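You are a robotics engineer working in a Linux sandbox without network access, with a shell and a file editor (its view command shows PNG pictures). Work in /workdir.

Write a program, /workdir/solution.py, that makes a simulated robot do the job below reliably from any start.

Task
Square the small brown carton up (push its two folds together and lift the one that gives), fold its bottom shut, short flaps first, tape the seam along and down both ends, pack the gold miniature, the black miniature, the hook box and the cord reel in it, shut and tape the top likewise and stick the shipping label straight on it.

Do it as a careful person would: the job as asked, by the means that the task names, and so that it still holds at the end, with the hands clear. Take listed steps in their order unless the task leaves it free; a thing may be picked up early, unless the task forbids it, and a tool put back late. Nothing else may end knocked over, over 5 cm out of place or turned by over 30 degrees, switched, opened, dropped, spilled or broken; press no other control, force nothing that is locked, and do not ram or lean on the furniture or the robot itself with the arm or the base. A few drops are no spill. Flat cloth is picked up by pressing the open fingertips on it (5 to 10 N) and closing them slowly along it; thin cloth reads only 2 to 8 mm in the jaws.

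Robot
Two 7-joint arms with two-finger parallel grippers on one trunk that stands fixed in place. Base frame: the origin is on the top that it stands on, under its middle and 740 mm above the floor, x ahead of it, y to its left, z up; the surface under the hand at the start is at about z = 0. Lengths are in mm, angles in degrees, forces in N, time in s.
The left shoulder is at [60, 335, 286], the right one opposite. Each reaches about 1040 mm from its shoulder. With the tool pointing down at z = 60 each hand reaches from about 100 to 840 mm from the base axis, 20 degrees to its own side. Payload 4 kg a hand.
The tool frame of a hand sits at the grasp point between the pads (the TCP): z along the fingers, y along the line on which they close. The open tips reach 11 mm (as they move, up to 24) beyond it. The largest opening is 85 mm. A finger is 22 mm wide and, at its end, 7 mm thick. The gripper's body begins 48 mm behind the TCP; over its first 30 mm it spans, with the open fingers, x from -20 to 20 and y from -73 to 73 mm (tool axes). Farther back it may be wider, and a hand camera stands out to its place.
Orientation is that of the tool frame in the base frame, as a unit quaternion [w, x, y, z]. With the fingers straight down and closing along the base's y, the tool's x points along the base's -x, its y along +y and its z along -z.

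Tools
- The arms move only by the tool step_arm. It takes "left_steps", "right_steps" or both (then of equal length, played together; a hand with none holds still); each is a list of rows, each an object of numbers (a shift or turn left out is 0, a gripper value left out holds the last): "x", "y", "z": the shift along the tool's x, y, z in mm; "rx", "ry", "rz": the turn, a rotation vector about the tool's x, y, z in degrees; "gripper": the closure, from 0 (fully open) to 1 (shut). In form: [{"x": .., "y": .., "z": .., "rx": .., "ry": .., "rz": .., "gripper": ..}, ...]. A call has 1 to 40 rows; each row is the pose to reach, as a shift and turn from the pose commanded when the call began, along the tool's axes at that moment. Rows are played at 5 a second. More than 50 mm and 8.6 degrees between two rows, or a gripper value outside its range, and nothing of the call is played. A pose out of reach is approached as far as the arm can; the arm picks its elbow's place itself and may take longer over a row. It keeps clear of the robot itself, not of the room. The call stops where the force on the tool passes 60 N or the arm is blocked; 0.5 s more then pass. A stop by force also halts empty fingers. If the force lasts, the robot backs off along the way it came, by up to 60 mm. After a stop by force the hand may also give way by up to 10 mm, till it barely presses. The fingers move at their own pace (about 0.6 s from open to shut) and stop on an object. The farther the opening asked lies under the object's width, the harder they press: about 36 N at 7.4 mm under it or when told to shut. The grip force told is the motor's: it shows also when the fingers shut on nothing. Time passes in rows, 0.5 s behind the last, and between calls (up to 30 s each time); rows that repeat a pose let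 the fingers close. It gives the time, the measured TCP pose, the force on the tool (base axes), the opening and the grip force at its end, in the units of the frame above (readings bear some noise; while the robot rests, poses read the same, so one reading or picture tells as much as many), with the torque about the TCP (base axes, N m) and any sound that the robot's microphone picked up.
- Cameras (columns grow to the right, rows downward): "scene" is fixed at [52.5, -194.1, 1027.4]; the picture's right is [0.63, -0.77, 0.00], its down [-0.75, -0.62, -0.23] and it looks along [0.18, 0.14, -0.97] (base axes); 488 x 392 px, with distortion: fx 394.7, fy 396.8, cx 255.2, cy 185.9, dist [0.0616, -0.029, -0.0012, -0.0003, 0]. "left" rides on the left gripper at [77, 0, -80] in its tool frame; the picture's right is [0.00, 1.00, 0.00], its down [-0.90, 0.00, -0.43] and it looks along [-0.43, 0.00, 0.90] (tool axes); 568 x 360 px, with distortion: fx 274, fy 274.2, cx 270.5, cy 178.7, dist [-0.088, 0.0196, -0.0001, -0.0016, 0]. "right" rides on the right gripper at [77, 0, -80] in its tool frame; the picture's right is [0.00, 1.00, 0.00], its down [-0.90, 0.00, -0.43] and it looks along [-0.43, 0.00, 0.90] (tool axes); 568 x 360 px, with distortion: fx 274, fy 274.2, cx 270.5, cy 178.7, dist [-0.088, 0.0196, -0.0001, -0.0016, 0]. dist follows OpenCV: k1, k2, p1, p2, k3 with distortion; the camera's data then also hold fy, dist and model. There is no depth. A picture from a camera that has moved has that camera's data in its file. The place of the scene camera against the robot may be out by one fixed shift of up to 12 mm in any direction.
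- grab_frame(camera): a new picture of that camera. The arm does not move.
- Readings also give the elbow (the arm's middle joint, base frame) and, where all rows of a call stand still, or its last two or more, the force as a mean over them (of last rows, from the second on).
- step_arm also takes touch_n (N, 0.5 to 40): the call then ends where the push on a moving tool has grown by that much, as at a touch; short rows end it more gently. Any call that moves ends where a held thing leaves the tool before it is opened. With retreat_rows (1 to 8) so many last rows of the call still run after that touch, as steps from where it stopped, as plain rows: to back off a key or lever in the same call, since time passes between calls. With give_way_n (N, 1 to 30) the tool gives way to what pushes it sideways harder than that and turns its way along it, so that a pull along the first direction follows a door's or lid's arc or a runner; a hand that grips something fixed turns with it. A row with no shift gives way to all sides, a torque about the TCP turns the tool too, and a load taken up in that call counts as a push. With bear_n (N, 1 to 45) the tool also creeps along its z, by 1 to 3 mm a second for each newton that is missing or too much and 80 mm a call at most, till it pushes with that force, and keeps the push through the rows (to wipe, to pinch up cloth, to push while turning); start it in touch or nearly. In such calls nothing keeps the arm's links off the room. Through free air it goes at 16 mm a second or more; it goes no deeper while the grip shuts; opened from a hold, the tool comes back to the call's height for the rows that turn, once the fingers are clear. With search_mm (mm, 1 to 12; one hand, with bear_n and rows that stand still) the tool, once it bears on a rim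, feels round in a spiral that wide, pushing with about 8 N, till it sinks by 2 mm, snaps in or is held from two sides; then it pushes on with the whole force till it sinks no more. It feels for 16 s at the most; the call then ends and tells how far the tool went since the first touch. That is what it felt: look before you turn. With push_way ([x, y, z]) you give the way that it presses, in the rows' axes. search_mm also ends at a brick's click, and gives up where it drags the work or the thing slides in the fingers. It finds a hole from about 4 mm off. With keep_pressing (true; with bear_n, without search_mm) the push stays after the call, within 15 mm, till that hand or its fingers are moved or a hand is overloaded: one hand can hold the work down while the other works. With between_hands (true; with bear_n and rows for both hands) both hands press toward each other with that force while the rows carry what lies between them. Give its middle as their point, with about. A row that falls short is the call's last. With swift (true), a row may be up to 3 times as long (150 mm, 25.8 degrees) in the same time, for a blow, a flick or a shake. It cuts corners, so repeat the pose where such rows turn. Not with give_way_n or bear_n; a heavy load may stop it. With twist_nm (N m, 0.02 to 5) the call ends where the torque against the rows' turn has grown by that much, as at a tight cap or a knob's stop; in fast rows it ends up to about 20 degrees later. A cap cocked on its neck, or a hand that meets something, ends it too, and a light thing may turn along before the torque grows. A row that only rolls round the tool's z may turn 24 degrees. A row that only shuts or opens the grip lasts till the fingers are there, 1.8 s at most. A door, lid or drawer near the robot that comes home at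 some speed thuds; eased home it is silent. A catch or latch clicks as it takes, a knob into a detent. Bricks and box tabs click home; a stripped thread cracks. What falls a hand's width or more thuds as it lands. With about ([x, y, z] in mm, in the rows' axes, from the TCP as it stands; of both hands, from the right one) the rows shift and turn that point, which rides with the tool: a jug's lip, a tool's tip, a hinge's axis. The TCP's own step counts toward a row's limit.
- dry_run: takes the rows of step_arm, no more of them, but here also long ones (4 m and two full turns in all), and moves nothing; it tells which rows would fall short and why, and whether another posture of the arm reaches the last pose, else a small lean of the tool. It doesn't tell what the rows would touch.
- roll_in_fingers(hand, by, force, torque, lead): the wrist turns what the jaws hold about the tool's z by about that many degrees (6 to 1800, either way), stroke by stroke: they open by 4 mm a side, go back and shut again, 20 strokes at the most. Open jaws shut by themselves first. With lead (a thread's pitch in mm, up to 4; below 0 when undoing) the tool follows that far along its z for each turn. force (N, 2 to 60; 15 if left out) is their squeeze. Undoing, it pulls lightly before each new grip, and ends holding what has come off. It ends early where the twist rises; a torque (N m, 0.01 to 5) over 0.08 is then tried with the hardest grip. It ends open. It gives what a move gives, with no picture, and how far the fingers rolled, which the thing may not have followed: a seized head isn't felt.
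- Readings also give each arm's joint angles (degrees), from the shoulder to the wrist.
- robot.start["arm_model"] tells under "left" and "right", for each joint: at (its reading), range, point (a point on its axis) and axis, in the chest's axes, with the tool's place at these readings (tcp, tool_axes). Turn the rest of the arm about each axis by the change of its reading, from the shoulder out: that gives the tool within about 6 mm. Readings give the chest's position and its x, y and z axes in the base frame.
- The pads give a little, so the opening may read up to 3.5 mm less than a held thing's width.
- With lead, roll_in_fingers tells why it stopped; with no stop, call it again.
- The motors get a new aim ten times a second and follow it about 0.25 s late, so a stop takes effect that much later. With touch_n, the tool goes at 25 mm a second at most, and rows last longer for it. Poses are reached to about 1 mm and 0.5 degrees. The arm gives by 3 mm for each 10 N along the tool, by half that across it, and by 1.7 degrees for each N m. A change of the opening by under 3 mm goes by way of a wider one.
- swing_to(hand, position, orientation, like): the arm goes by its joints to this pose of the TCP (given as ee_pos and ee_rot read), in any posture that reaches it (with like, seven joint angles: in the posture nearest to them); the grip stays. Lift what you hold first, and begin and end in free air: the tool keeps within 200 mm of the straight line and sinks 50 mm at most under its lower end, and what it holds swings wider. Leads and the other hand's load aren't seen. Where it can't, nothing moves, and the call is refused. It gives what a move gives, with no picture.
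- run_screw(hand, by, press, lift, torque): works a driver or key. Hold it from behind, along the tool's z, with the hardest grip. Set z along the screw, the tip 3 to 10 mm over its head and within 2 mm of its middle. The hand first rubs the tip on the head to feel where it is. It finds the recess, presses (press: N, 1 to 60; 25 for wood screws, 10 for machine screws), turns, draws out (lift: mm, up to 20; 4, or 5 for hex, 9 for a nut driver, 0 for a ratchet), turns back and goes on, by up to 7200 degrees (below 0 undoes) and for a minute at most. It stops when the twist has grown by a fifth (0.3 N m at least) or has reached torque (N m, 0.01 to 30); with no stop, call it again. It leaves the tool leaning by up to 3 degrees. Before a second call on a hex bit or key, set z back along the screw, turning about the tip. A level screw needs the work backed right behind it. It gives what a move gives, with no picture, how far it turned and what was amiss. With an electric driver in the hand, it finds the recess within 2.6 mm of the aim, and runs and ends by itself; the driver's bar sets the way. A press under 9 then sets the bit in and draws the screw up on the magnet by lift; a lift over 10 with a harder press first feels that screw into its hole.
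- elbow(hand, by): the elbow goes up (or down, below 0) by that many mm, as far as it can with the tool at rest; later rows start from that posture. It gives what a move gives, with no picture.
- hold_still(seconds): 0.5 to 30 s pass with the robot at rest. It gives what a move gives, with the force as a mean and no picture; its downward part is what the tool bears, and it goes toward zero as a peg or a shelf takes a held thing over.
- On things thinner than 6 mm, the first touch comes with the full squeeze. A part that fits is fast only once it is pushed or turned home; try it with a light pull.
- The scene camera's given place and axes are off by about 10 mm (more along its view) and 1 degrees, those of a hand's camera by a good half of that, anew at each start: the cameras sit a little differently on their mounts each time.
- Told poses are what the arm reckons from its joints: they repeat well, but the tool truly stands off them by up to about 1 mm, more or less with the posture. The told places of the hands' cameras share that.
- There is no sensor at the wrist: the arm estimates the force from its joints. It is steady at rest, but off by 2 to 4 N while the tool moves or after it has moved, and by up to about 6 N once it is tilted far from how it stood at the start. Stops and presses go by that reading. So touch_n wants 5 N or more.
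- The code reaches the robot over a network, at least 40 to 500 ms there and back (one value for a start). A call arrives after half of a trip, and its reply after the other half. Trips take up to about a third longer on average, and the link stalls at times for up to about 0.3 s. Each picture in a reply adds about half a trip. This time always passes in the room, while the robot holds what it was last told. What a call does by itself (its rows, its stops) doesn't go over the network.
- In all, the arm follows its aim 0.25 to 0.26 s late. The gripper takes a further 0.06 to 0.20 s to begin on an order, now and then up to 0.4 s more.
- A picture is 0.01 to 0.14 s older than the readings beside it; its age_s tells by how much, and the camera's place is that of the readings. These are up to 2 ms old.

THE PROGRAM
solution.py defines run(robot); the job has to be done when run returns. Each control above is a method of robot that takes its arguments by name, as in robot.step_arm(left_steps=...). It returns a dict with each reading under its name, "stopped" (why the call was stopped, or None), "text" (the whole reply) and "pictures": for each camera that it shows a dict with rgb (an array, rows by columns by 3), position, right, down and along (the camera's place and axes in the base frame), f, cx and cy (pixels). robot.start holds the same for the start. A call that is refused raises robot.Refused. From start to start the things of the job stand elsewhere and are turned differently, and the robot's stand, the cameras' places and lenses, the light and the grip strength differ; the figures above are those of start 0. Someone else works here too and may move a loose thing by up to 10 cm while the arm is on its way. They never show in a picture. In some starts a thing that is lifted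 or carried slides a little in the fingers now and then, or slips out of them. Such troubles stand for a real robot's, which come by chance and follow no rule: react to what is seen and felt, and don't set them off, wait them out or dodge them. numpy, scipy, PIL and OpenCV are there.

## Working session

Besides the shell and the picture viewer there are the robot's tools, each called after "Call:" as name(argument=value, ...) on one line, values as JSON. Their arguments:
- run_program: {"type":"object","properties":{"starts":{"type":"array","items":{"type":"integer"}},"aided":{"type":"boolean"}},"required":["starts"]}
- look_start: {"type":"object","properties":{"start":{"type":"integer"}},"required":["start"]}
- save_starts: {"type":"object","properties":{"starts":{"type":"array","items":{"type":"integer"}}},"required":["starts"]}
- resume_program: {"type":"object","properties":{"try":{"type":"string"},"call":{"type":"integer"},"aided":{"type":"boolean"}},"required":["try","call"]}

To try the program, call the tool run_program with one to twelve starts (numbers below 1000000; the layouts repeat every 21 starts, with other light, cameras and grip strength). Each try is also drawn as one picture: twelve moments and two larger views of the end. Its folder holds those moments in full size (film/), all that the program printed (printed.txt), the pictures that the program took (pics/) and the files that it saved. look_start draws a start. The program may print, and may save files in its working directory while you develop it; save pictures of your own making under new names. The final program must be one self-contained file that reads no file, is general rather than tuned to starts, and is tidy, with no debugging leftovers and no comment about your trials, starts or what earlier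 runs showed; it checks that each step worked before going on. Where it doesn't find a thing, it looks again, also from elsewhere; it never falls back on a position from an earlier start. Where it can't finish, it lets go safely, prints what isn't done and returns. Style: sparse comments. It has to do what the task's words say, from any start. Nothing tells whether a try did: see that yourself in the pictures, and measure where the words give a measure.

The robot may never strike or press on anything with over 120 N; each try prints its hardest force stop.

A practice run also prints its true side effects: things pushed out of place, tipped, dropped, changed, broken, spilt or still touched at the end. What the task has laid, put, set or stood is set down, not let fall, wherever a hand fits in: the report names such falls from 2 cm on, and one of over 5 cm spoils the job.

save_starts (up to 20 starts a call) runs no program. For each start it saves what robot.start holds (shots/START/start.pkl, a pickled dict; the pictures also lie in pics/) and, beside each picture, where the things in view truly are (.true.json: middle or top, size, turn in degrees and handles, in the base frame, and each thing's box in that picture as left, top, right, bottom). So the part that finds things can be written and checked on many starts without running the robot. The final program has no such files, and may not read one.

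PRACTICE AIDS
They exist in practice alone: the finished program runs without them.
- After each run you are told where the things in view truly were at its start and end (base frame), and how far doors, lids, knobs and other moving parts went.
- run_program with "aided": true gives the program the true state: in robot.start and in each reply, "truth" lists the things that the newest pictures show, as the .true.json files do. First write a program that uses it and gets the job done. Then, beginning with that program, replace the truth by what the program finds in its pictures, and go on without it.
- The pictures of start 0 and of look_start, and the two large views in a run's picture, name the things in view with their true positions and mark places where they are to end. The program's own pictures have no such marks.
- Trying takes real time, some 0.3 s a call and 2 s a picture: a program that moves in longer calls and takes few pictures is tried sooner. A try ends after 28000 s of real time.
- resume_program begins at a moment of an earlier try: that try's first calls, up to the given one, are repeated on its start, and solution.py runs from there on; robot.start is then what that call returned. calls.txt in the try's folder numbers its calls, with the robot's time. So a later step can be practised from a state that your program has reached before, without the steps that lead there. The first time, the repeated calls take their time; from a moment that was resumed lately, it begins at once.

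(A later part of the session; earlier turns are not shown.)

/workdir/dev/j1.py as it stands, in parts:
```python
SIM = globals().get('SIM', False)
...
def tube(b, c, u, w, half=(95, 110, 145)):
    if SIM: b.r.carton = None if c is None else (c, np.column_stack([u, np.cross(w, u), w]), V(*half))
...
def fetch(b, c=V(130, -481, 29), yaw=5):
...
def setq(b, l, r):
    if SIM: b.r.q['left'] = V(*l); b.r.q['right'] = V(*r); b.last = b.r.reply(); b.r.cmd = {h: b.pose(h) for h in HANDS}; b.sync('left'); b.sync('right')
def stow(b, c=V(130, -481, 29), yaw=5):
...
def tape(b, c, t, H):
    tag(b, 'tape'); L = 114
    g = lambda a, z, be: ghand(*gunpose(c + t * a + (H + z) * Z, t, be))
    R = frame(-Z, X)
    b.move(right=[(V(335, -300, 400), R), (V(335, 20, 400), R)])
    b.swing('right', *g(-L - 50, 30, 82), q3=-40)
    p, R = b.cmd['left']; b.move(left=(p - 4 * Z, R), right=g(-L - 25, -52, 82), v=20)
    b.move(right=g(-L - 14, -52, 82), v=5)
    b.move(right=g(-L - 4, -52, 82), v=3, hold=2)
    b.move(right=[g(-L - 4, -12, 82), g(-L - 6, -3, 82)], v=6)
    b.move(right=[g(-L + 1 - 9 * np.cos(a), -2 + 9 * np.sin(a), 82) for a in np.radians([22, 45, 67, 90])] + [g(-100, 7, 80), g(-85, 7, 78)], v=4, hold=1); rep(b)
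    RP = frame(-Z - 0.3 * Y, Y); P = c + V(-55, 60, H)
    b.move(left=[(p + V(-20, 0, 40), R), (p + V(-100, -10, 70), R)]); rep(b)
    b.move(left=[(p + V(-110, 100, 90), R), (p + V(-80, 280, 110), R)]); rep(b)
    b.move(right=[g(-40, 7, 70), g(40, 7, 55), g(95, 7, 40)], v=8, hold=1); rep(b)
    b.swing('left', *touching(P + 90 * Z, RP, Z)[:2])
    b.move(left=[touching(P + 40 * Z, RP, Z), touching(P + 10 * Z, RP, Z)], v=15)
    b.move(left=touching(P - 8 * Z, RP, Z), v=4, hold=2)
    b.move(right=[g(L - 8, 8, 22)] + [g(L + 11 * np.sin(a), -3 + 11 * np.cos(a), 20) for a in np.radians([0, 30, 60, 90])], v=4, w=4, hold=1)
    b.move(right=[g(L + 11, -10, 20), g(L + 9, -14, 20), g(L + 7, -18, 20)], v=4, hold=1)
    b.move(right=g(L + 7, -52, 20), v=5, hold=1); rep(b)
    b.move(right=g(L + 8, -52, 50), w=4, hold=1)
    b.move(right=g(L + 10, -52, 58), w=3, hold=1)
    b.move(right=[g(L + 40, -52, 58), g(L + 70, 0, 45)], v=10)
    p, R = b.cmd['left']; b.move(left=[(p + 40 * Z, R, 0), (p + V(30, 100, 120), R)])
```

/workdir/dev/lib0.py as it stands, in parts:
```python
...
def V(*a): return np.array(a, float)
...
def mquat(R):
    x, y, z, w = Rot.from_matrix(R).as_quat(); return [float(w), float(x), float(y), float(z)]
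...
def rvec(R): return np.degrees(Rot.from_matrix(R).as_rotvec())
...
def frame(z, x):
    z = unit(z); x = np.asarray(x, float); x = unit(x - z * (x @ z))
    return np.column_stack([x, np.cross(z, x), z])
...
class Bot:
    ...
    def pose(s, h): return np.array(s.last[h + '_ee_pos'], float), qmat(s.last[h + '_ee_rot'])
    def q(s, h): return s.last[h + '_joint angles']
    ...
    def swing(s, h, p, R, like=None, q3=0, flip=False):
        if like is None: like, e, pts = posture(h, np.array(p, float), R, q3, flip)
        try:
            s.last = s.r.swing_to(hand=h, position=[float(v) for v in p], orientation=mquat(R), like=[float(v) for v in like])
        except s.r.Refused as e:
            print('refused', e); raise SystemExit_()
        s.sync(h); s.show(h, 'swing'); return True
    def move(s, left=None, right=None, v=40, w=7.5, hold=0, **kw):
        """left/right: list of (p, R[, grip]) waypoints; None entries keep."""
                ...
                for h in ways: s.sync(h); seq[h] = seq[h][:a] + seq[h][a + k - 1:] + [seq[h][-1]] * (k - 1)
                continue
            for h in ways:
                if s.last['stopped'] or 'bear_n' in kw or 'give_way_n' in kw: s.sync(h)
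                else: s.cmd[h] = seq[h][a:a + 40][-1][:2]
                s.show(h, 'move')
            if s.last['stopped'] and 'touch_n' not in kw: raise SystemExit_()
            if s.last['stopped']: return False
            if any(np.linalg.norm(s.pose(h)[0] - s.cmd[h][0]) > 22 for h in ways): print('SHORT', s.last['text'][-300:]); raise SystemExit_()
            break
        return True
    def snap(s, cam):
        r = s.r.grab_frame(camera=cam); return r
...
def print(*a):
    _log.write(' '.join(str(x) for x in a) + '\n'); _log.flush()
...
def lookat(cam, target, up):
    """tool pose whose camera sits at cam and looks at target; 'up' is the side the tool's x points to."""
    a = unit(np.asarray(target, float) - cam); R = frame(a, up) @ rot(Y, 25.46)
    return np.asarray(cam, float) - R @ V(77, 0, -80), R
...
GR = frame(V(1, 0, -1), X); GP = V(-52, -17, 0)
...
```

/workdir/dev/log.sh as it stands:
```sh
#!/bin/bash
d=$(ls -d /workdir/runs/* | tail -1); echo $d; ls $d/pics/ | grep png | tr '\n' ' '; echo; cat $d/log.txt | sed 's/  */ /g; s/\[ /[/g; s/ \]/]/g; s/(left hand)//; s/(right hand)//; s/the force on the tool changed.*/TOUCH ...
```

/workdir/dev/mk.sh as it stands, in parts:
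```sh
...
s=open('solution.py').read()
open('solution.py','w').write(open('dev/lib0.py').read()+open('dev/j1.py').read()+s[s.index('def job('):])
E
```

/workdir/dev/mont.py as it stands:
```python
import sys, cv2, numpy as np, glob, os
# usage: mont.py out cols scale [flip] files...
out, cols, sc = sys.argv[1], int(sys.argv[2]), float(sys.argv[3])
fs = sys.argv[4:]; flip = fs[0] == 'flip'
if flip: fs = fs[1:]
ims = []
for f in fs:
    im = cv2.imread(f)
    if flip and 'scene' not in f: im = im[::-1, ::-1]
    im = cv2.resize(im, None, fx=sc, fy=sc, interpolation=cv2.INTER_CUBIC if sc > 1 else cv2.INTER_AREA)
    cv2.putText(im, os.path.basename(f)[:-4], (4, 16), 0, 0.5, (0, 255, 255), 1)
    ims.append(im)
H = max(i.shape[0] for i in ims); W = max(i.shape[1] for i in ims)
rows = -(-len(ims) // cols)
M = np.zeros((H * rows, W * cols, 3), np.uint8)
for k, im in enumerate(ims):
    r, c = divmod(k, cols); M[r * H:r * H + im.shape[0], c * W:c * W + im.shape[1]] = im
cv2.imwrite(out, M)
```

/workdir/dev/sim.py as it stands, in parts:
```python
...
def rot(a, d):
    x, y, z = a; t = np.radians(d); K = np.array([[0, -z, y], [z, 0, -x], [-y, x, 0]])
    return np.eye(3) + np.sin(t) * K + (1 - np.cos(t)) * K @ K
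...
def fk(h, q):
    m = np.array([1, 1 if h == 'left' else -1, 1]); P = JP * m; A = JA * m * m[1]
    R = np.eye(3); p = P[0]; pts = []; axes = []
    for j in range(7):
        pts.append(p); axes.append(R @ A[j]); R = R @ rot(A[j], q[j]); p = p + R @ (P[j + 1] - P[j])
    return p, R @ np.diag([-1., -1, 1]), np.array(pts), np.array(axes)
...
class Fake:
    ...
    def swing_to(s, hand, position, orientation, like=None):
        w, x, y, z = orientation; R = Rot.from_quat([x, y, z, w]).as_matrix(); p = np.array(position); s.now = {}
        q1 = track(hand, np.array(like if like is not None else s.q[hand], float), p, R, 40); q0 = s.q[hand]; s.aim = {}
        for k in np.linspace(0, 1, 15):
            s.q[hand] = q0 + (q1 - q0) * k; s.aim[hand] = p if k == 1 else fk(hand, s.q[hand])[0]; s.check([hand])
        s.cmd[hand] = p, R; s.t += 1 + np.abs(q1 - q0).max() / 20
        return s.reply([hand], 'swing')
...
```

View /workdir/runs/040_start8/film.png

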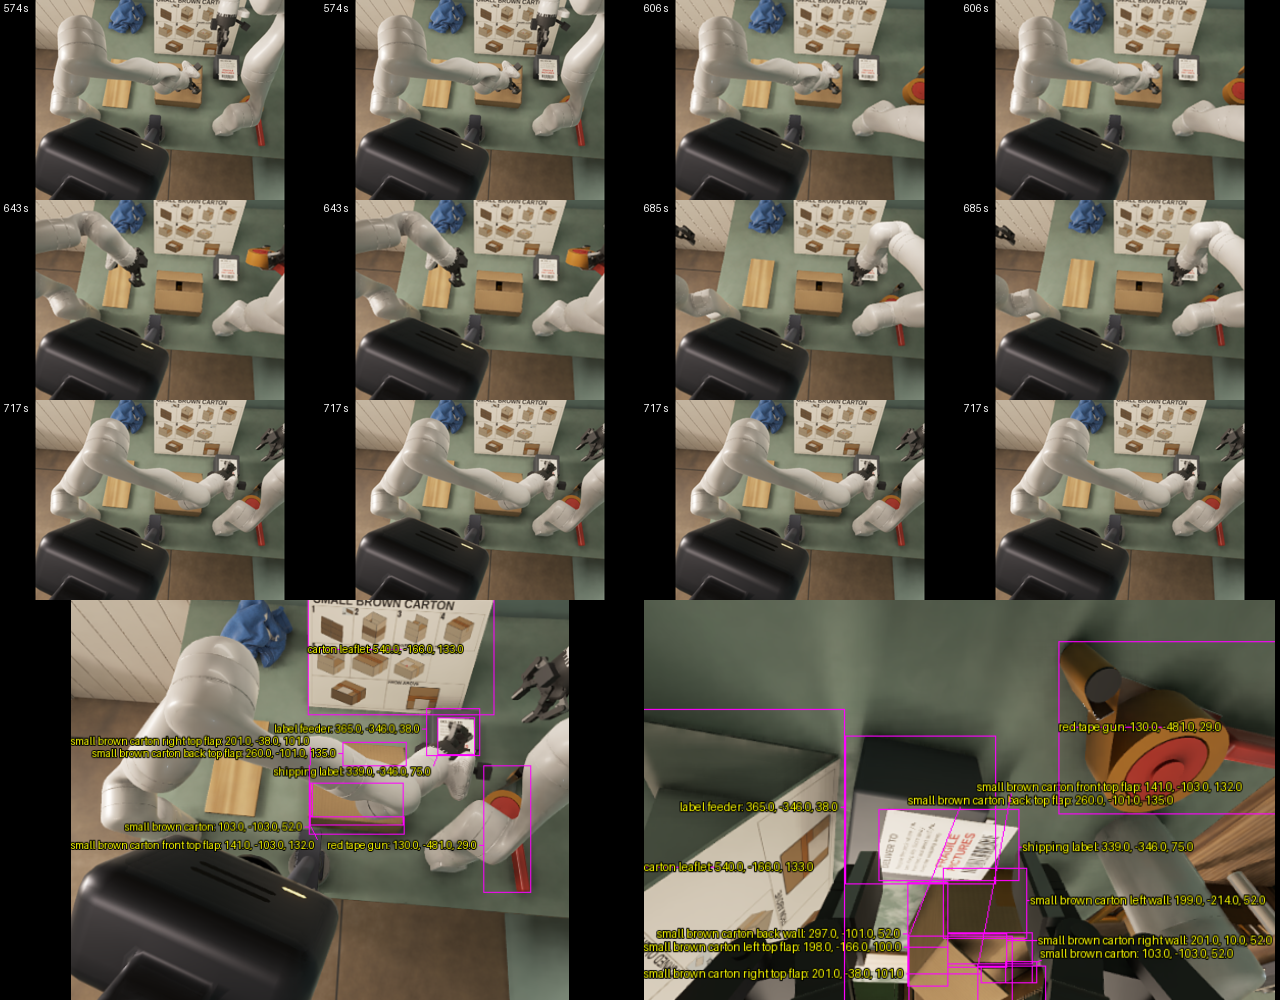

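```bash
cd /workdir; paste <(sed -n 214,253p runs/039_start8/calls.txt) <(sed -n 214,253p runs/040_start8/calls.txt) | cut -c1-160; python3 dev/mont.py m0.png 2 1.1 runs/040_start8/film/02_606s.png runs/040_start8/pics/319_right.png
```

```text
214 573.6 s grab_frame	214 573.6 s grab_frame
215 573.7 s grab_frame	215 573.7 s grab_frame
216 580.9 s swing_to	216 580.9 s swing_to
217 588.0 s swing_to	217 587.8 s swing_to
218 590.2 s step_arm	218 590.0 s step_arm
219 592.1 s step_arm	219 592.0 s step_arm
220 594.1 s step_arm	220 593.9 s step_arm
221 601.7 s swing_to	221 594.0 s swing_to
222 605.6 s step_arm	222 595.0 s step_arm
223 608.8 s swing_to	223 595.0 s swing_to
224 610.3 s step_arm	224 596.6 s step_arm
225 611.5 s step_arm	225 597.7 s step_arm
226 613.3 s step_arm	226 599.5 s step_arm
227 615.6 s step_arm	227 601.9 s step_arm
228 619.6 s step_arm	228 605.9 s step_arm
229 621.3 s step_arm	229 607.4 s step_arm
230 623.8 s step_arm	230 609.9 s step_arm
231 632.4 s step_arm	231 614.4 s step_arm
232 633.1 s step_arm	232 615.2 s step_arm
233 638.4 s swing_to	233 620.4 s swing_to
234 640.2 s step_arm	234 622.2 s step_arm
235 642.1 s step_arm	235 624.2 s step_arm
236 648.5 s step_arm	236 625.5 s step_arm
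237 650.5 s step_arm	237 626.9 s step_arm
238 652.6 s step_arm	238 628.1 s step_arm
239 655.0 s step_arm	239 630.5 s step_arm
240 656.4 s step_arm	240 631.8 s step_arm
241 659.1 s step_arm	241 634.6 s step_arm
242 660.7 s step_arm	242 636.1 s step_arm
243 663.8 s swing_to	243 643.2 s swing_to
244 672.4 s swing_to	244 652.0 s swing_to
245 674.1 s step_arm	245 653.7 s step_arm
246 675.9 s step_arm	246 655.5 s step_arm
247 677.6 s step_arm	247 657.3 s step_arm
248 679.6 s step_arm	248 659.2 s step_arm
249 686.6 s swing_to	249 666.2 s swing_to
250 688.0 s swing_to	250 667.6 s swing_to
251 688.0 s grab_frame	251 667.6 s grab_frame
252 695.6 s swing_to	252 675.2 s swing_to
253 695.6 s grab_frame	253 675.2 s grab_frame
```

View /workdir/m0.png

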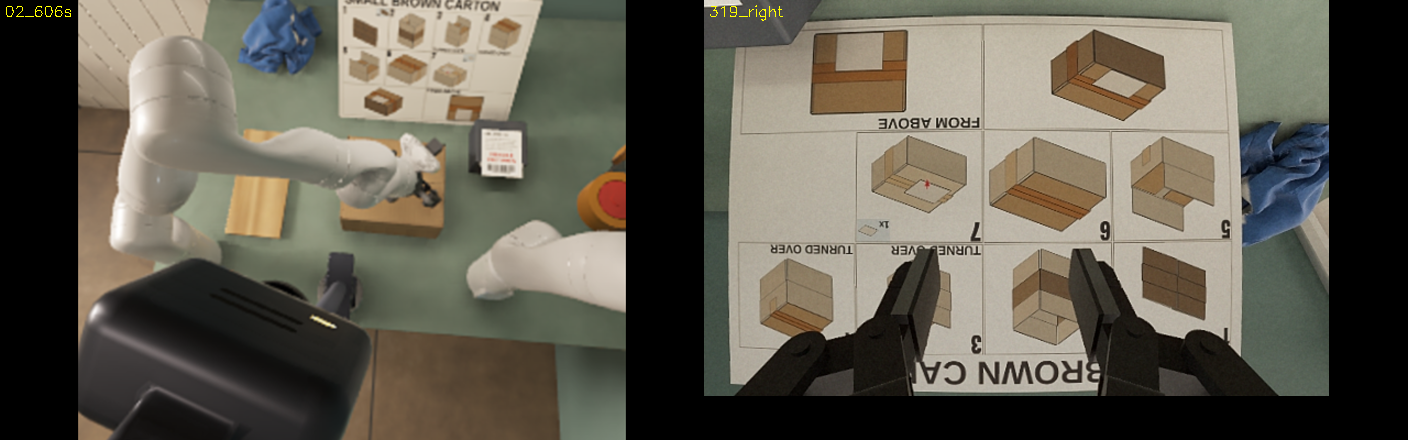

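```bash
cd /workdir; python3 - <<'EOF'
s=open('dev/lib0.py').read()
s=s.replace("""        try:
            s.last = s.r.swing_to(hand=h, position=[float(v) for v in p], orientation=mquat(R), like=[float(v) for v in like])
""","""        try:
            q0 = np.array(s.q(h), float); n = int(np.ceil(np.abs(like - q0)[:6].max() / 50))
            for k in range(1, n):
                qk = q0 + (like - q0) * k / n; pk, Rk = fk(h, qk)[:2]
                s.last = s.r.swing_to(hand=h, position=[float(v) for v in pk], orientation=mquat(Rk), like=[float(v) for v in qk])
            s.last = s.r.swing_to(hand=h, position=[float(v) for v in p], orientation=mquat(R), like=[float(v) for v in like])
""")
open('dev/lib0.py','w').write(s)
s=open('dev/j1.py').read()
s=s.replace("""    b.move(right=g(-L - 14, -52, 82), v=5)
    b.move(right=g(-L - 4, -52, 82), v=3, hold=2)
    b.move(right=[g(-L - 4, -12, 82), g(-L - 6, -3, 82)], v=6)
""","""    def give():
        (p, R), (p1, R1) = b.cmd['right'], b.pose('right'); r = GR.T @ (V(141.5, -50.5, 0) - GP)
        print('   give', (p + R @ r - p1 - R1 @ r), 'tq', np.array(b.last['right_torque']) * 10)
    give()
    for a in (18, 12, 7, 3, 0):
        b.move(right=g(-L - a, -52, 82), v=3, hold=2); give()
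    b.move(right=[g(-L, -12, 82), g(-L - 2, -5, 82)], v=6); give()
""")
s+='''
def pinch(P, yaw, p, h=-38):
    Q = rot(Z, yaw) @ rot(Y, p) @ rot(Z, h); R = frame(Q[:, 0], -Q[:, 1])
    return np.asarray(P, float) - 24 * R[:, 2], R
def lab(r): print('   L', [(t['centre'], t['yaw'], t.get('tilt'), t.get('size')) for t in r['truth'] if t['name'] == 'shipping label'])
'''
open('dev/j1.py','w').write(s)
EOF
cat dev/lib0.py dev/j1.py > solution.py; cat >> solution.py <<'EOF'
def job(robot, b):
    setq(b, [83,30,7,117,53,15,-83], [10,29,2,90,-6,99,-97])
    c = V(244, -100.5, 0); tube(b, c + 50 * Z, X, Z, (98, 114, 50))
    fetch(b)
    tape(b, c, rot(Z, -1) @ -Y, 105)
    stow(b)
    b.swing('left', *lookat(c + V(0, 230, 280), c + V(0, 110, 80), Y - Z)); b.snap('left')
    b.swing('right', V(380, -470, 190), frame(V(-.15, .3, -.9), V(.3, -1, 0))); b.snap('right')
    b.swing('left', V(300, -150, 300), pinch(V(0, 0, 0), 0, 58)[1])
    if SIM: return
    p0, R0 = b.cmd['left']
    for dx in (0, -27):
      for p, h in ((58, -38), (50, -42), (45, -45)):
        rows = []
        for P in (V(290 + dx, -290, 170), V(280 + dx, -330, 110), V(280 + dx, -346, 75), V(292 + dx, -346, 80), V(292 + dx, -346, 200)):
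            p1, R1 = pinch(P, 0, p, h); rows.append(dict(zip(('x', 'y', 'z', 'rx', 'ry', 'rz'), map(float, np.r_[R0.T @ (p1 - p0), rvec(R0.T @ R1)]))))
        print(dx, p, h, robot.dry_run(left_steps=rows)['text'][:300].replace('\n', ' | '))
EOF
python3 dev/sim.py solution.py 8 | grep = | cut -c1-150
```

```text
  19.4 fetch  r[-156,54,-26,138,-16,28,154] r.finger/red tape gun=-31
  21.1 fetch  r[-156,54,-26,138,-16,28,154] r.finger/red tape gun=-34
  23.2 fetch  r[-164,22,-35,133,-21,62,148] r.finger/red tape gun=-29
  58.8 tape  l[91,-23,1,147,33,41,-69] l.q4=15
  73.3 tape swing l[65,8,0,118,-11,39,-148] l.q4=15
  83.8 tape  r[-59,60,-39,99,1,103,42] r.elbow/rwall=-1
  85.9 tape  r[-58,61,-39,99,2,101,42] r.elbow/rwall=-4
  88.2 tape  r[-58,65,-37,98,4,98,43] r.elbow/rwall=-13
  90.7 tape  r[-45,40,-39,109,-3,91,19] r.elbow/rwall=0
 112.8 stow  r[-157,50,-28,138,-17,31,153] r.finger/red tape gun=-32
 114.7 stow  r[-156,54,-26,138,-16,28,154] r.finger/red tape gun=-34
 116.2 stow  r[-156,54,-26,138,-16,28,154] r.finger/red tape gun=-31
 118.3 stow  r[-164,22,-35,133,-21,62,148] r.finger/red tape gun=-26
```

Call:
resume_program(try="038_start8", call=215, aided=true)

```text
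start 8: the program ran to its end; ended at 708 s after 58 calls; force stops 0; side effects: none; picture: runs/041_start8/film.png
truly, at the start (base frame, mm): gold miniature middle [143.0, 219.0, 51.0], turned 89.0 degrees; small brown carton inside top [70.0, -71.0, 99.0], turned -90.0 degrees; black miniature middle [208.0, 217.0, 51.0], turned 89.0 degrees; hook box middle [356.0, 213.0, 24.0], turned 89.0 degrees; cord reel middle [277.0, 215.0, 30.0], turned 89.0 degrees; shipping label middle [339.0, -346.0, 75.0], turned -90.0 degrees; carton leaflet middle [540.0, -166.0, 133.0], turned -90.0 degrees; label feeder middle [365.0, -346.0, 38.0], turned -90.0 degrees; small brown carton front top flap middle [214.0, -71.0, 2.0], turned to 0.0 degrees (shut 90.0, open 0.0); small brown carton left top flap middle [210.0, -56.0, 9.0], turned to 0.0 degrees (shut 90.0, open 0.0); small brown carton back top flap middle [214.0, -261.0, 12.0], turned to 0.0 degrees (shut 90.0, open 0.0); order board middle [253.0, 216.0, 6.0], turned 89.0 degrees; blue team shirt middle [654.0, 221.0, 31.0], its own corners (two of the hem, then the upper outer ends) [[686.0, 232.0, 9.0], [660.0, 239.0, 1.0], [596.0, 307.0, 1.0], [681.0, 121.0, 2.0]], the middle of its top edge [610.0, 204.0, 2.0], 21% lying open; small brown carton left wall middle [115.0, -56.0, 9.0], turned to 2.0 degrees (shut 90.0, open 0.0); small brown carton back wall middle [115.0, -261.0, 12.0], turned to 178.0 degrees (shut 90.0, open 0.0)
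truly, at the end (base frame, mm): small brown carton middle [148.0, -99.0, 52.0], turned 89.0 degrees; shipping label middle [339.0, -346.0, 75.0], turned -90.0 degrees; label feeder middle [365.0, -346.0, 38.0], turned -90.0 degrees; small brown carton back top flap middle [293.0, -97.0, 103.0], turned to 90.0 degrees (shut 90.0, open 0.0); small brown carton left top flap middle [243.0, -162.0, 99.0], turned to 90.0 degrees (shut 90.0, open 0.0); small brown carton front top flap middle [196.0, -99.0, 103.0], turned to 90.2 degrees (shut 90.0, open 0.0); small brown carton right top flap middle [246.0, -35.0, 99.0], turned to 90.0 degrees (shut 90.0, open 0.0); small brown carton back wall middle [341.0, -98.0, 52.0], turned to 91.1 degrees (shut 90.0, open 0.0); small brown carton left wall middle [243.0, -210.0, 52.0], turned to 88.9 degrees (shut 90.0, open 0.0); red tape gun middle [131.0, -481.0, 29.0], turned 5.0 degrees; small brown carton right wall middle [246.0, 14.0, 52.0], turned to 88.9 degrees (shut 90.0, open 0.0); carton leaflet middle [540.0, -166.0, 133.0], turned -90.0 degrees
truly, parts that move: small brown carton front top flap turns from 90 (shut) to 0 (open) degrees: 0 at the start, 0 to 90.3 on the way, 90.2 at the end; small brown carton left top flap turns from 90 (shut) to 0 (open) degrees: 0 at the start, 0 to 90 on the way, 90 at the end; small brown carton back top flap turns from 90 (shut) to 0 (open) degrees: 0 at the start, 0 to 90.2 on the way, 90 at the end; small brown carton left wall turns from 90 (shut) to 0 (open) degrees: 2 at the start, 2 to 88.9 on the way, 88.9 at the end; small brown carton back wall turns from 90 (shut) to 0 (open) degrees: 178 at the start, 91.1 to 178 on the way, 91.1 at the end; small brown carton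 right top flap turns from 90 (shut) to 0 (open) degrees: 89.7 at the start, 89.7 to 90 on the way, 90 at the end; small brown carton right wall turns from 90 (shut) to 0 (open) degrees: 88.9 at the start, 88.9 to 88.9 on the way, 88.9 at the end
```

```bash
cd /workdir; bash dev/log.sh 330 | sed -n '1,2p;/== tape/,/== stow/p;/^0 \|^-27 /p' | grep -v '^ T' | cut -c1-260 | sed 's/ w 2.*//' 
```

```text
/workdir/runs/041_start8
274_left.png 325_left.png 327_right.png 
== tape
 607.8 move r p [335.1 20.3 398.4] d [0.1 0.3 -1.6] F [-0.2 -0.3 -3.6]
 610.2 swing r p [246.7 69.2 331.3] d [0. 0. 0.] F [-1.6 0. -3.6]
 611.8 move l p [245.2 -152. 118.4] d [0.6 0.7 2.6] F [-2.6 0.4 12.8] w 85.5 q [82 30 6 116 54 15 -84] 
 611.8 move r p [246.4 45.1 249.4] d [-0.1 0.4 0.1] F [-2.2 0.8 -3.6]
 give [0. -0.9 -0.1] tq [0.7 -4.1 0.4]
 613.4 move r p [246.6 38.5 249.] d [0.2 0.8 -0.3] F [-2.6 1. -3.7]
 give [0.2 -1.7 0.3] tq [-1. -3.6 -0.4]
 614.7 move r p [246.4 32.3 249.1] d [0.1 0.6 -0.2] F [-1.4 0.2 -4.3]
 give [0.3 -1.4 0.2] tq [0.2 -0.7 -0.4]
 616.1 move r p [246.2 27.9 249.4] d [-0. 1.2 0.1] F [-2.3 3.1 -4.1]
 give [0.8 -4.7 -0.] tq [3.2 -0.3 -0.9]
 617.5 move r p [246.6 24.8 249.4] d [0.4 2.1 0.1] F [-1.8 3.4 -4.4]
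 give [0.1 -7. -0.] tq [7.9 0.2 -1.2]
 618.6 move r p [246.3 22.7 250.1] d [0.2 3. 0.8] F [-2. 5.2 -3.5]
 give [0.7 -9.1 -0.7] tq [8.6 -0.8 -0.7]
 621.0 move r p [246.5 23.5 296.8] d [0.4 1.8 0.5] F [-2. 3.9 -4.6]
 give [-0.3 -6.1 -0.4] tq [7.3 -2.2 -0.4]
 625.2 move r p [245.7 -22. 312.3] d [0.3 1. 4.1] F [-2.4 0.8 6.3]
 626.7 move l p [144.6 -162.2 186.8] d [0. 0.5 -3.] F [-0.8 -2.5 3.7] w 85.1 q [89 22 -5 111 44 34 -83] 
 629.2 move l p [160.8 107. 225.1] d [-3.8 -20.3 -4.7] F [0.5 -1.4 2.] w 85.1 q [72 -19 -12 145 26 34 -59] 
 637.8 move r p [240.8 -322.2 262.] d [0.7 -0. -0.] F [-2. 0.5 3.6]
 638.6 move r p [240.9 -321.9 262.2] d [0.8 0.3 0.2] F [-2.3 0.2 4.2]
 643.8 swing l p [189.5 -44.1 221.] d [0. 0. 0.] F [-0.8 -0.4 2.5] w 85.1 q [65 8 0 118 -11 39 -147] 
 645.6 move l p [188.5 -44.4 140.6] d [-0.5 -0.3 -0.5] F [-1.8 -1.2 1.5] w 0.0 q [64 17 -2 126 -15 23 -143] 
 647.5 move l p [188.4 -44.5 129.7] d [-0.6 -0.4 6.6] F [-2.7 2.6 16.6] w 0.0 q [63 19 -3 127 -16 20 -142] 
 653.9 move r p [239.2 -396.5 199.6] d [0.4 -0.7 -0.1] F [-2.1 -5.2 0.]
 655.9 move r p [239.3 -397.6 187.7] d [0.4 -5.8 3.] F [-1.4 -19. 8.1]
 658.1 move r p [238.6 -393.4 150.4] d [-0.3 -1.6 -0.3] F [-3. -8.6 -0.8]
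 660.4 move r p [240.4 -321.4 222.1] d [0.3 -0.2 -0.7] F [-0.4 -4.8 -2.7]
 661.8 move r p [240.5 -299.6 234.6] d [-0. -1. -0.2] F [-2.4 -6. -2.2]
 664.5 move r p [239.2 -397. 265.] d [0.4 0.6 -0.5] F [-1.2 -0.9 -3.8]
 666.7 move l p [218.3 56.2 243.6] d [-0.7 0.3 0.5] F [-1. 0.3 2.5] w 85.1 q [53 -3 4 125 -15 46 -130] 
== stow
0 58 -38 every row is in reach
0 50 -42 every row is in reach
0 45 -45 every row is in reach
-27 58 -38 every row is in reach
-27 50 -42 every row is in reach
-27 45 -45 every row is in reach
```

```bash
cd /workdir; python3 -c "
import cv2,numpy as np
a=cv2.resize(cv2.imread('runs/041_start8/pics/325_left.png')[105:225,175:365][::-1,::-1],None,fx=3,fy=3,interpolation=cv2.INTER_CUBIC)
b=cv2.imread('runs/041_start8/pics/327_right.png')
cv2.imwrite('m0.png',np.hstack([a,b]))"; tail -4 runs/041_start8/calls.txt; grep -n "swing_to\|grab" runs/041_start8/calls.txt | tail -8
```

```text
270 708.1 s dry_run
271 708.1 s dry_run
272 708.2 s dry_run
273 708.2 s dry_run
260:260 691.8 s swing_to
261:261 695.0 s swing_to
262:262 696.3 s swing_to
263:263 696.4 s grab_frame
264:264 700.6 s swing_to
265:265 700.7 s grab_frame
266:266 704.3 s swing_to
267:267 707.9 s swing_to
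```

View /workdir/m0.png

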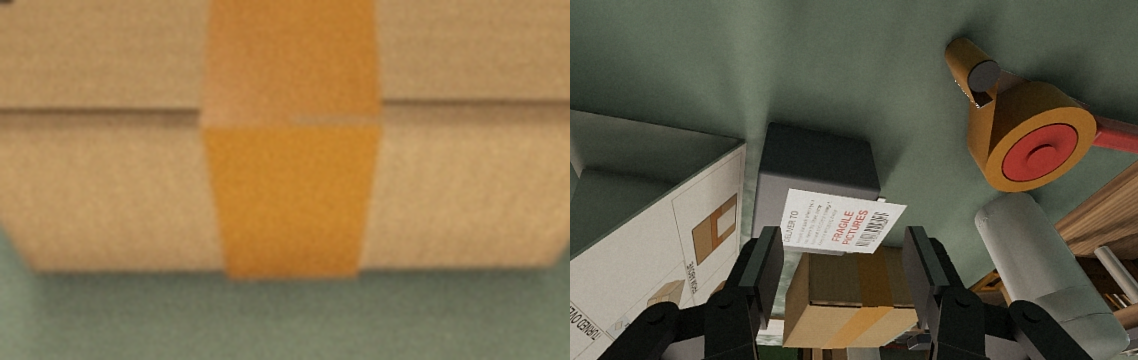

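```bash
cd /workdir; sed -i "s/print('SHORT', s.last\['text'\]\[-300:\])/print('SHORT', s.last['text'][:600])/" dev/lib0.py; cat dev/lib0.py dev/j1.py > solution.py; cat >> solution.py <<'EOF'
def job(robot, b):
    setq(b, [70,2,-16,127,84,33,-49], [-33,26,0,100,-11,72,-36])
    c = V(244, -99, 0); tube(b, c + 50 * Z, X, Z, (98, 114, 50))
    E = V(282, -346, 75); p = 50; Q = rot(Y, p)
    def at(dx, dz, w, dy=0): return pinch(E + V(dx, dy, dz) + 11 * Q[:, 0] + w / 2 * Q[:, 2], 0, p, -42) + (1 - w / 85,)
    b.move(left=[at(0, 100, 30, 70), at(-14, 25, 30, 10), at(-12, -2, 30)], v=25, hold=1); lab(b.snap('right'))
    b.move(left=at(0, 0, 30), v=4, hold=1); lab(b.snap('right'))
    b.move(left=[at(2, 7, 30), at(7, 16, 30)], v=3, hold=1); lab(b.snap('right'))
    b.move(left=[at(7, 16, w) for w in (24, 18, 12, 6, 0)], hold=3); lab(b.snap('right'))
    for dx, dz in ((14, 30), (25, 55), (35, 85), (40, 115), (40, 150)):
        b.move(left=at(dx, dz, 0), v=5, hold=2); lab(b.snap('right'))
EOF
python3 dev/sim.py solution.py 8 | grep = | cut -c1-150
```

```text
   3.9   l[70,53,-17,104,135,43,-95] l.finger/shipping label=4 l.finger/label feeder=6
   5.6   l[69,53,-17,103,136,42,-95] l.finger/shipping label=-1 l.finger/label feeder=6
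   7.9   l[68,51,-17,103,134,40,-93] l.finger/shipping label=-5 l.finger/label feeder=9
  10.2   l[69,52,-17,104,134,42,-94] l.finger/shipping label=-1 l.finger/label feeder=6
  12.1   l[68,50,-17,103,133,40,-93] l.finger/shipping label=3 l.finger/label feeder=8
  14.4   l[68,47,-16,103,131,36,-90] l.finger/shipping label=17 l.finger/label feeder=17
```

Call:
resume_program(try="041_start8", call=267, aided=true)

```text
start 8: the program ran to its end; ended at 730 s after 18 calls; force stops 0; side effects: parcel label is still touched; picture: runs/042_start8/film.png
truly, at the start (base frame, mm): gold miniature middle [143.0, 219.0, 51.0], turned 89.0 degrees; small brown carton inside top [70.0, -71.0, 99.0], turned -90.0 degrees; black miniature middle [208.0, 217.0, 51.0], turned 89.0 degrees; hook box middle [356.0, 213.0, 24.0], turned 89.0 degrees; cord reel middle [277.0, 215.0, 30.0], turned 89.0 degrees; shipping label middle [339.0, -346.0, 75.0], turned -90.0 degrees; carton leaflet middle [540.0, -166.0, 133.0], turned -90.0 degrees; label feeder middle [365.0, -346.0, 38.0], turned -90.0 degrees; small brown carton front top flap middle [214.0, -71.0, 2.0], turned to 0.0 degrees (shut 90.0, open 0.0); small brown carton left top flap middle [210.0, -56.0, 9.0], turned to 0.0 degrees (shut 90.0, open 0.0); small brown carton back top flap middle [214.0, -261.0, 12.0], turned to 0.0 degrees (shut 90.0, open 0.0); order board middle [253.0, 216.0, 6.0], turned 89.0 degrees; blue team shirt middle [654.0, 221.0, 31.0], its own corners (two of the hem, then the upper outer ends) [[686.0, 232.0, 9.0], [660.0, 239.0, 1.0], [596.0, 307.0, 1.0], [681.0, 121.0, 2.0]], the middle of its top edge [610.0, 204.0, 2.0], 21% lying open; small brown carton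 left wall middle [115.0, -56.0, 9.0], turned to 2.0 degrees (shut 90.0, open 0.0); small brown carton back wall middle [115.0, -261.0, 12.0], turned to 178.0 degrees (shut 90.0, open 0.0)
truly, at the end (base frame, mm): small brown carton middle [150.0, -99.0, 52.0], turned 90.0 degrees; gold miniature middle [266.0, -142.0, 47.0], turned -89.0 degrees; hook box middle [246.0, -40.0, 20.0], turned 91.0 degrees; cord reel middle [247.0, -41.0, 52.0], turned 91.0 degrees; shipping label middle [350.0, -345.0, 183.0], turned -90.0 degrees; label feeder middle [365.0, -346.0, 38.0], turned -90.0 degrees; small brown carton left top flap middle [246.0, -161.0, 100.0], turned to 88.5 degrees (shut 90.0, open 0.0); small brown carton left wall middle [248.0, -209.0, 52.0], turned to 88.9 degrees (shut 90.0, open 0.0); small brown carton back top flap middle [305.0, -95.0, 132.0], turned to 52.6 degrees (shut 90.0, open 0.0); red tape gun middle [130.0, -481.0, 29.0], turned 5.0 degrees; small brown carton front top flap middle [188.0, -99.0, 132.0], turned to 52.6 degrees (shut 90.0, open 0.0); small brown carton back wall middle [344.0, -94.0, 52.0], turned to 91.1 degrees (shut 90.0, open 0.0); carton leaflet middle [540.0, -166.0, 133.0], turned -90.0 degrees; small brown carton right top flap middle [247.0, -33.0, 100.0], turned to 88.5 degrees (shut 90.0, open 0.0); small brown carton right wall middle [246.0, 15.0, 52.0], turned to 88.9 degrees (shut 90.0, open 0.0)
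truly, parts that move: small brown carton front top flap turns from 90 (shut) to 0 (open) degrees: 0 at the start, 0 to 90.3 on the way, 52.6 at the end; small brown carton left top flap turns from 90 (shut) to 0 (open) degrees: 0 at the start, 0 to 90 on the way, 88.5 at the end; small brown carton back top flap turns from 90 (shut) to 0 (open) degrees: 0 at the start, 0 to 90.2 on the way, 52.6 at the end; small brown carton left wall turns from 90 (shut) to 0 (open) degrees: 2 at the start, 2 to 88.9 on the way, 88.9 at the end; small brown carton back wall turns from 90 (shut) to 0 (open) degrees: 178 at the start, 91.1 to 178 on the way, 91.1 at the end; small brown carton right top flap turns from 90 (shut) to 0 (open) degrees: 89.7 at the start, 88.5 to 90 on the way, 88.5 at the end; small brown carton right wall turns from 90 (shut) to 0 (open) degrees: 88.9 at the start, 88.9 to 88.9 on the way, 88.9 at the end
```

```bash
cd /workdir; bash dev/log.sh 230; python3 - <<'EOF'
import cv2,glob,numpy as np
fs=sorted(glob.glob(sorted(glob.glob('/workdir/runs/*'))[-1]+'/pics/*_right.png'))[-9:]
ims=[cv2.resize(cv2.imread(f)[150:330,170:410][::-1,::-1],None,fx=1.6,fy=1.6,interpolation=cv2.INTER_CUBIC) for f in fs]
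while len(ims)%3: ims.append(ims[0]*0)
cv2.imwrite('/workdir/m0.png',np.vstack([np.hstack(ims[i:i+3]) for i in range(0,len(ims),3)]))
EOF
```

```text
/workdir/runs/042_start8
333_right.png 335_right.png 337_right.png 339_right.png 341_right.png 343_right.png 345_right.png 347_right.png 349_right.png 
 711.9 move l p [277.1 -330.4 88.9] d [0. -0.5 1.] F [-1.8 -1.6 4.4] w 30.3 q [74 52 -10 104 136 39 -100] 
 L [([339.0, -346.0, 75.0], -90.0, 0, [91.0, 114.0, 0.0])]
 713.6 move l p [289.5 -330.8 91.2] d [0.4 -0.9 1.3] F [-5.1 -2.6 2.9] w 30.3 q [73 52 -10 104 137 39 -100] 
 L [([339.0, -346.0, 76.0], -90.0, 0, [91.0, 114.0, 0.0])]
 716.0 move l p [296.7 -330.1 106.8] d [0.6 -0.2 0.9] F [-1.9 -1.6 3.] w 30.3 q [72 50 -10 104 137 37 -99] 
 L [([342.0, -346.0, 85.0], -90.0, 0, [91.0, 114.0, 0.0])]
 718.2 move l p [292.5 -330.6 104.7] d [7.9 -0.7 8.5] F [2.9 0.1 9.] w 0.7 q [73 50 -10 104 136 39 -99] 
 L [([345.0, -346.0, 89.0], -90.0, 0, [91.0, 114.0, 0.0])]
 720.1 move l p [293.7 -330.9 110.9] d [2.1 -1. 0.7] F [-0.6 -2.5 1.1] w 0.4 q [73 49 -10 104 136 36 -98] 
 L [([346.0, -346.0, 92.0], -90.0, 8, [91.0, 114.0, 0.0])]
 722.5 move l p [302.9 -330.4 136.9] d [0.3 -0.5 1.7] F [-2.1 -1.1 0.4] w 0.4 q [72 46 -9 103 134 33 -95] 
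 L [([351.0, -345.0, 105.0], -90.0, 32, [91.0, 114.0, 0.0])]
 725.0 move l p [312.4 -330.6 166.5] d [-0.2 -0.7 1.3] F [-2.4 -0.9 2.2] w 0.4 q [73 42 -6 102 130 28 -92] 
 L [([349.0, -346.0, 120.0], -90.0, 54, [91.0, 114.0, 0.0])]
 727.4 move l p [317.4 -330. 196.5] d [-0.2 -0.1 1.3] F [-3.6 -1.6 1.4] w 0.4 q [74 39 -4 101 125 24 -87] 
 L [([350.0, -345.0, 148.0], -90.0, 59, [91.0, 114.0, 0.0])]
 729.9 move l p [316.9 -330.1 232.] d [-0.7 -0.2 1.8] F [-3.5 -1.9 1.6] w 0.4 q [76 35 0 100 115 19 -78] 
 L [([350.0, -345.0, 183.0], -90.0, 59, [91.0, 114.0, 0.0])]
```

View /workdir/m0.png

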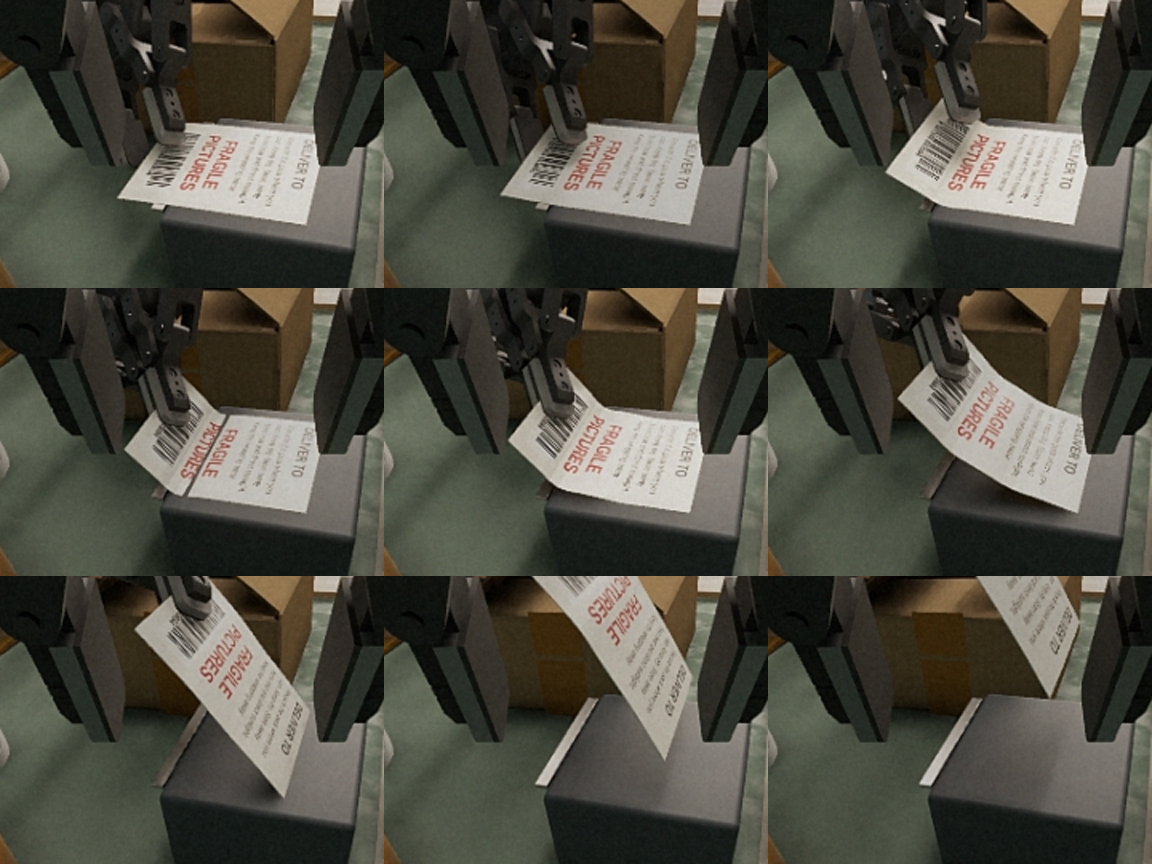

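```bash
cd /workdir; paste <(sed -n 214,267p runs/041_start8/calls.txt) <(sed -n 214,267p runs/042_start8/calls.txt) | awk '{d=$6-$2; if ((d-p)>0.15||(p-d)>0.15) print; p=d}'; ls runs/042_start8/film; python3 dev/mont.py m0.png 3 0.85 $(ls runs/042_start8/film/* | awk 'NR%2==1')
```

```text
249 666.7 s step_arm	249 666.2 s step_arm
257 684.3 s step_arm	257 684.6 s step_arm
261 695.0 s swing_to	261 695.1 s swing_to
00_574s.png
01_574s.png
02_604s.png
03_604s.png
04_638s.png
05_638s.png
06_673s.png
07_673s.png
08_712s.png
09_712s.png
10_730s.png
11_730s.png
```

View /workdir/m0.png

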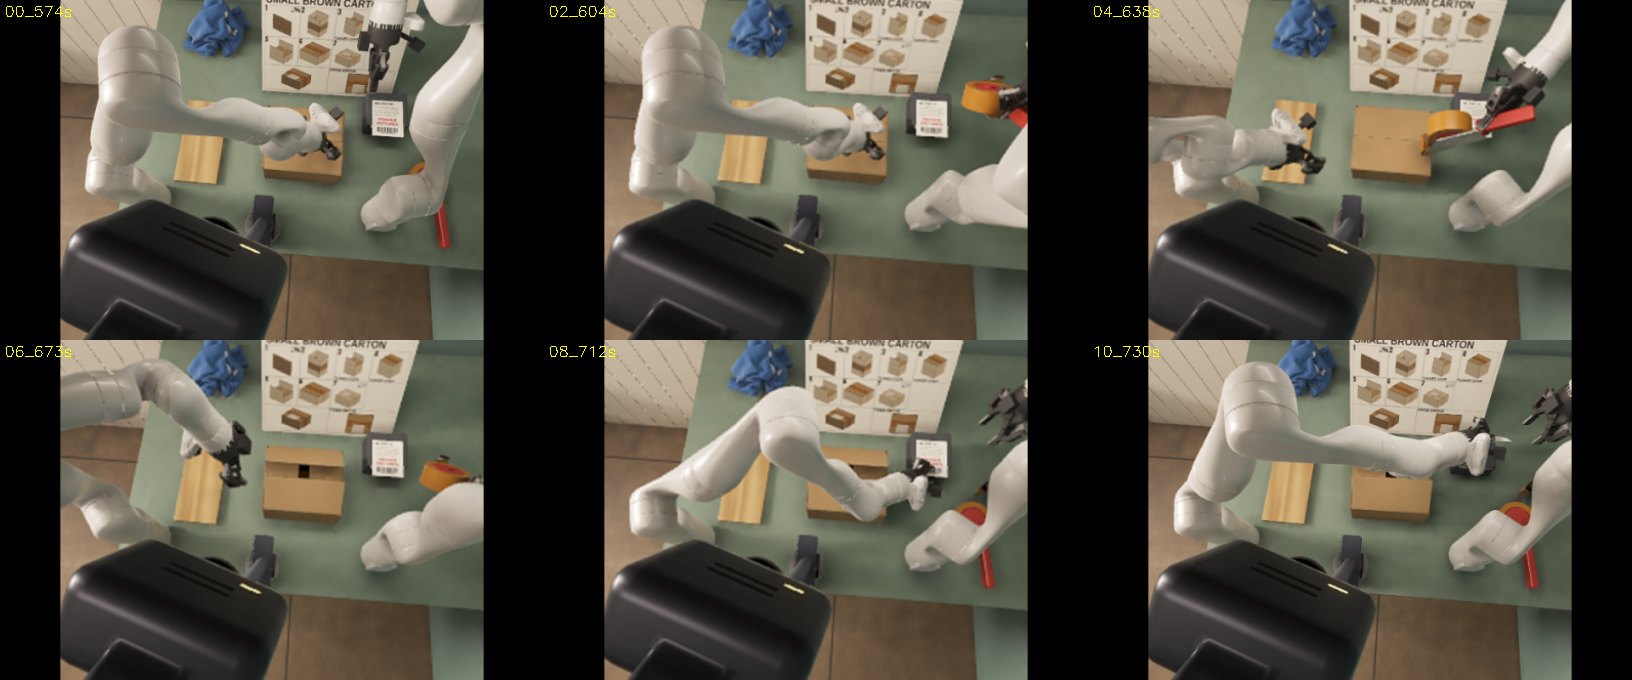

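```bash
cd /workdir; ls runs/041_start8/film; python3 - <<'EOF'
import cv2,glob,numpy as np
def crop(f):
    im=cv2.imread(f); s=im.shape[0]/392; x0=(im.shape[1]-488*s)/2
    return cv2.resize(im[int(95*s):int(225*s),int(x0+215*s):int(x0+385*s)],(510,390),interpolation=cv2.INTER_CUBIC)
a=sorted(glob.glob('runs/041_start8/film/*'));b=sorted(glob.glob('runs/042_start8/film/*'))
print(cv2.imread(a[0]).shape)
cv2.imwrite('m0.png',np.vstack([np.hstack([crop(a[4]),crop(a[6]),crop(a[8])]),np.hstack([crop(b[4]),crop(b[6]),cv2.resize(cv2.imread('runs/042_start8/pics/349_right.png')[230:360,190:360][::-1,::-1],(510,390))])]))
EOF
```

```text
00_574s.png
01_574s.png
02_604s.png
03_604s.png
04_604s.png
05_638s.png
06_638s.png
07_673s.png
08_673s.png
09_673s.png
10_708s.png
11_708s.png
(400, 640, 3)
```

View /workdir/m0.png

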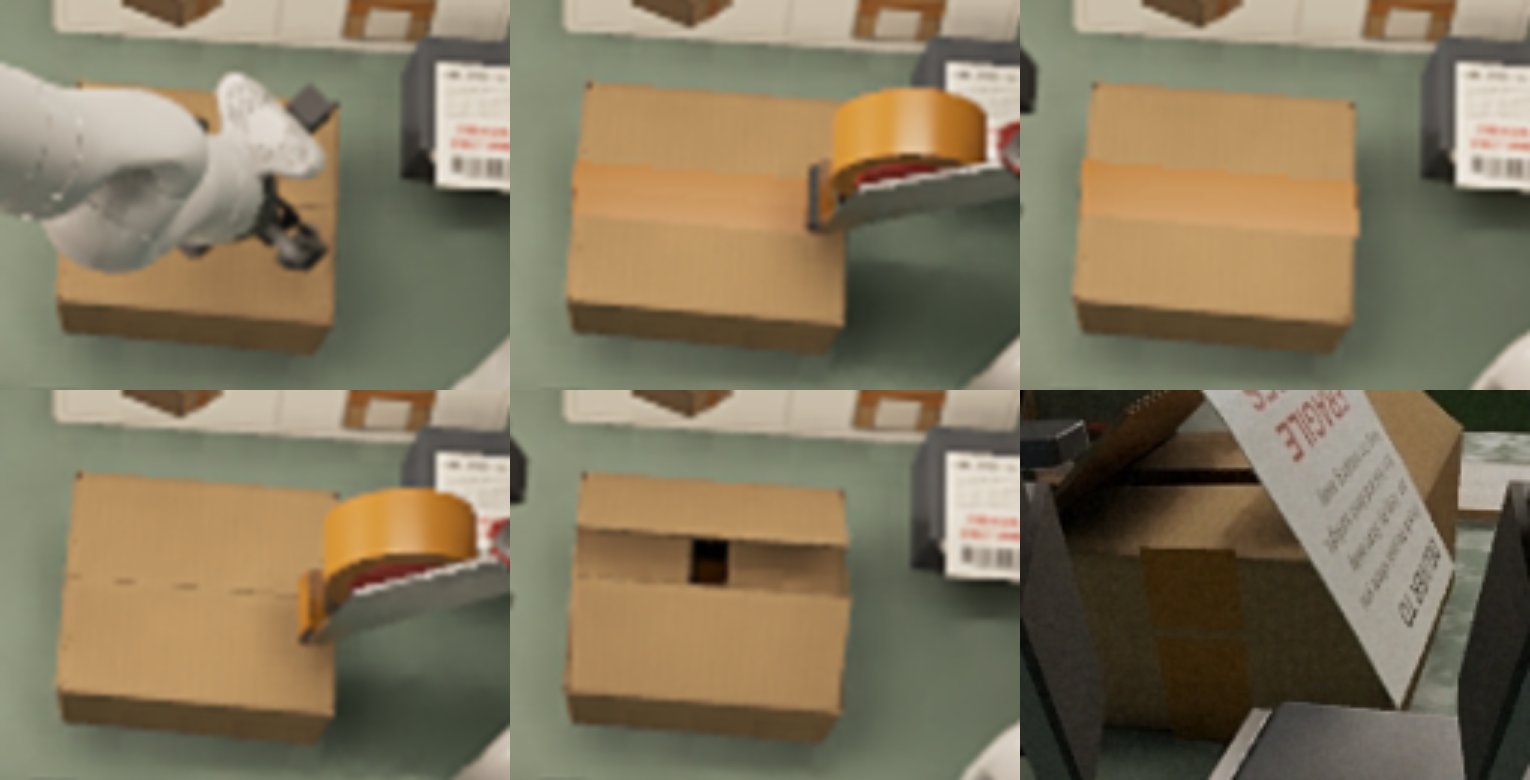

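```bash
cd /workdir; cat dev/lib0.py dev/j1.py > solution.py; cat >> solution.py <<'EOF'
def job(robot, b):
    c = V(244, -99, 0)
    b.swing('left', *lookat(c + V(0, 260, 260), c + V(0, 110, 80), Y - Z)); b.snap('left')
EOF
cat > dev/lastpic.sh <<'EOF'
#!/bin/bash
# usage: lastpic.sh cols scale pattern count [flip]
d=$(ls -d /workdir/runs/* | tail -1); python3 /workdir/dev/mont.py /workdir/m0.png $1 $2 $5 $(ls $d/pics/*$3*.png | tail -$4)
EOF
```

```text
(no output)
```

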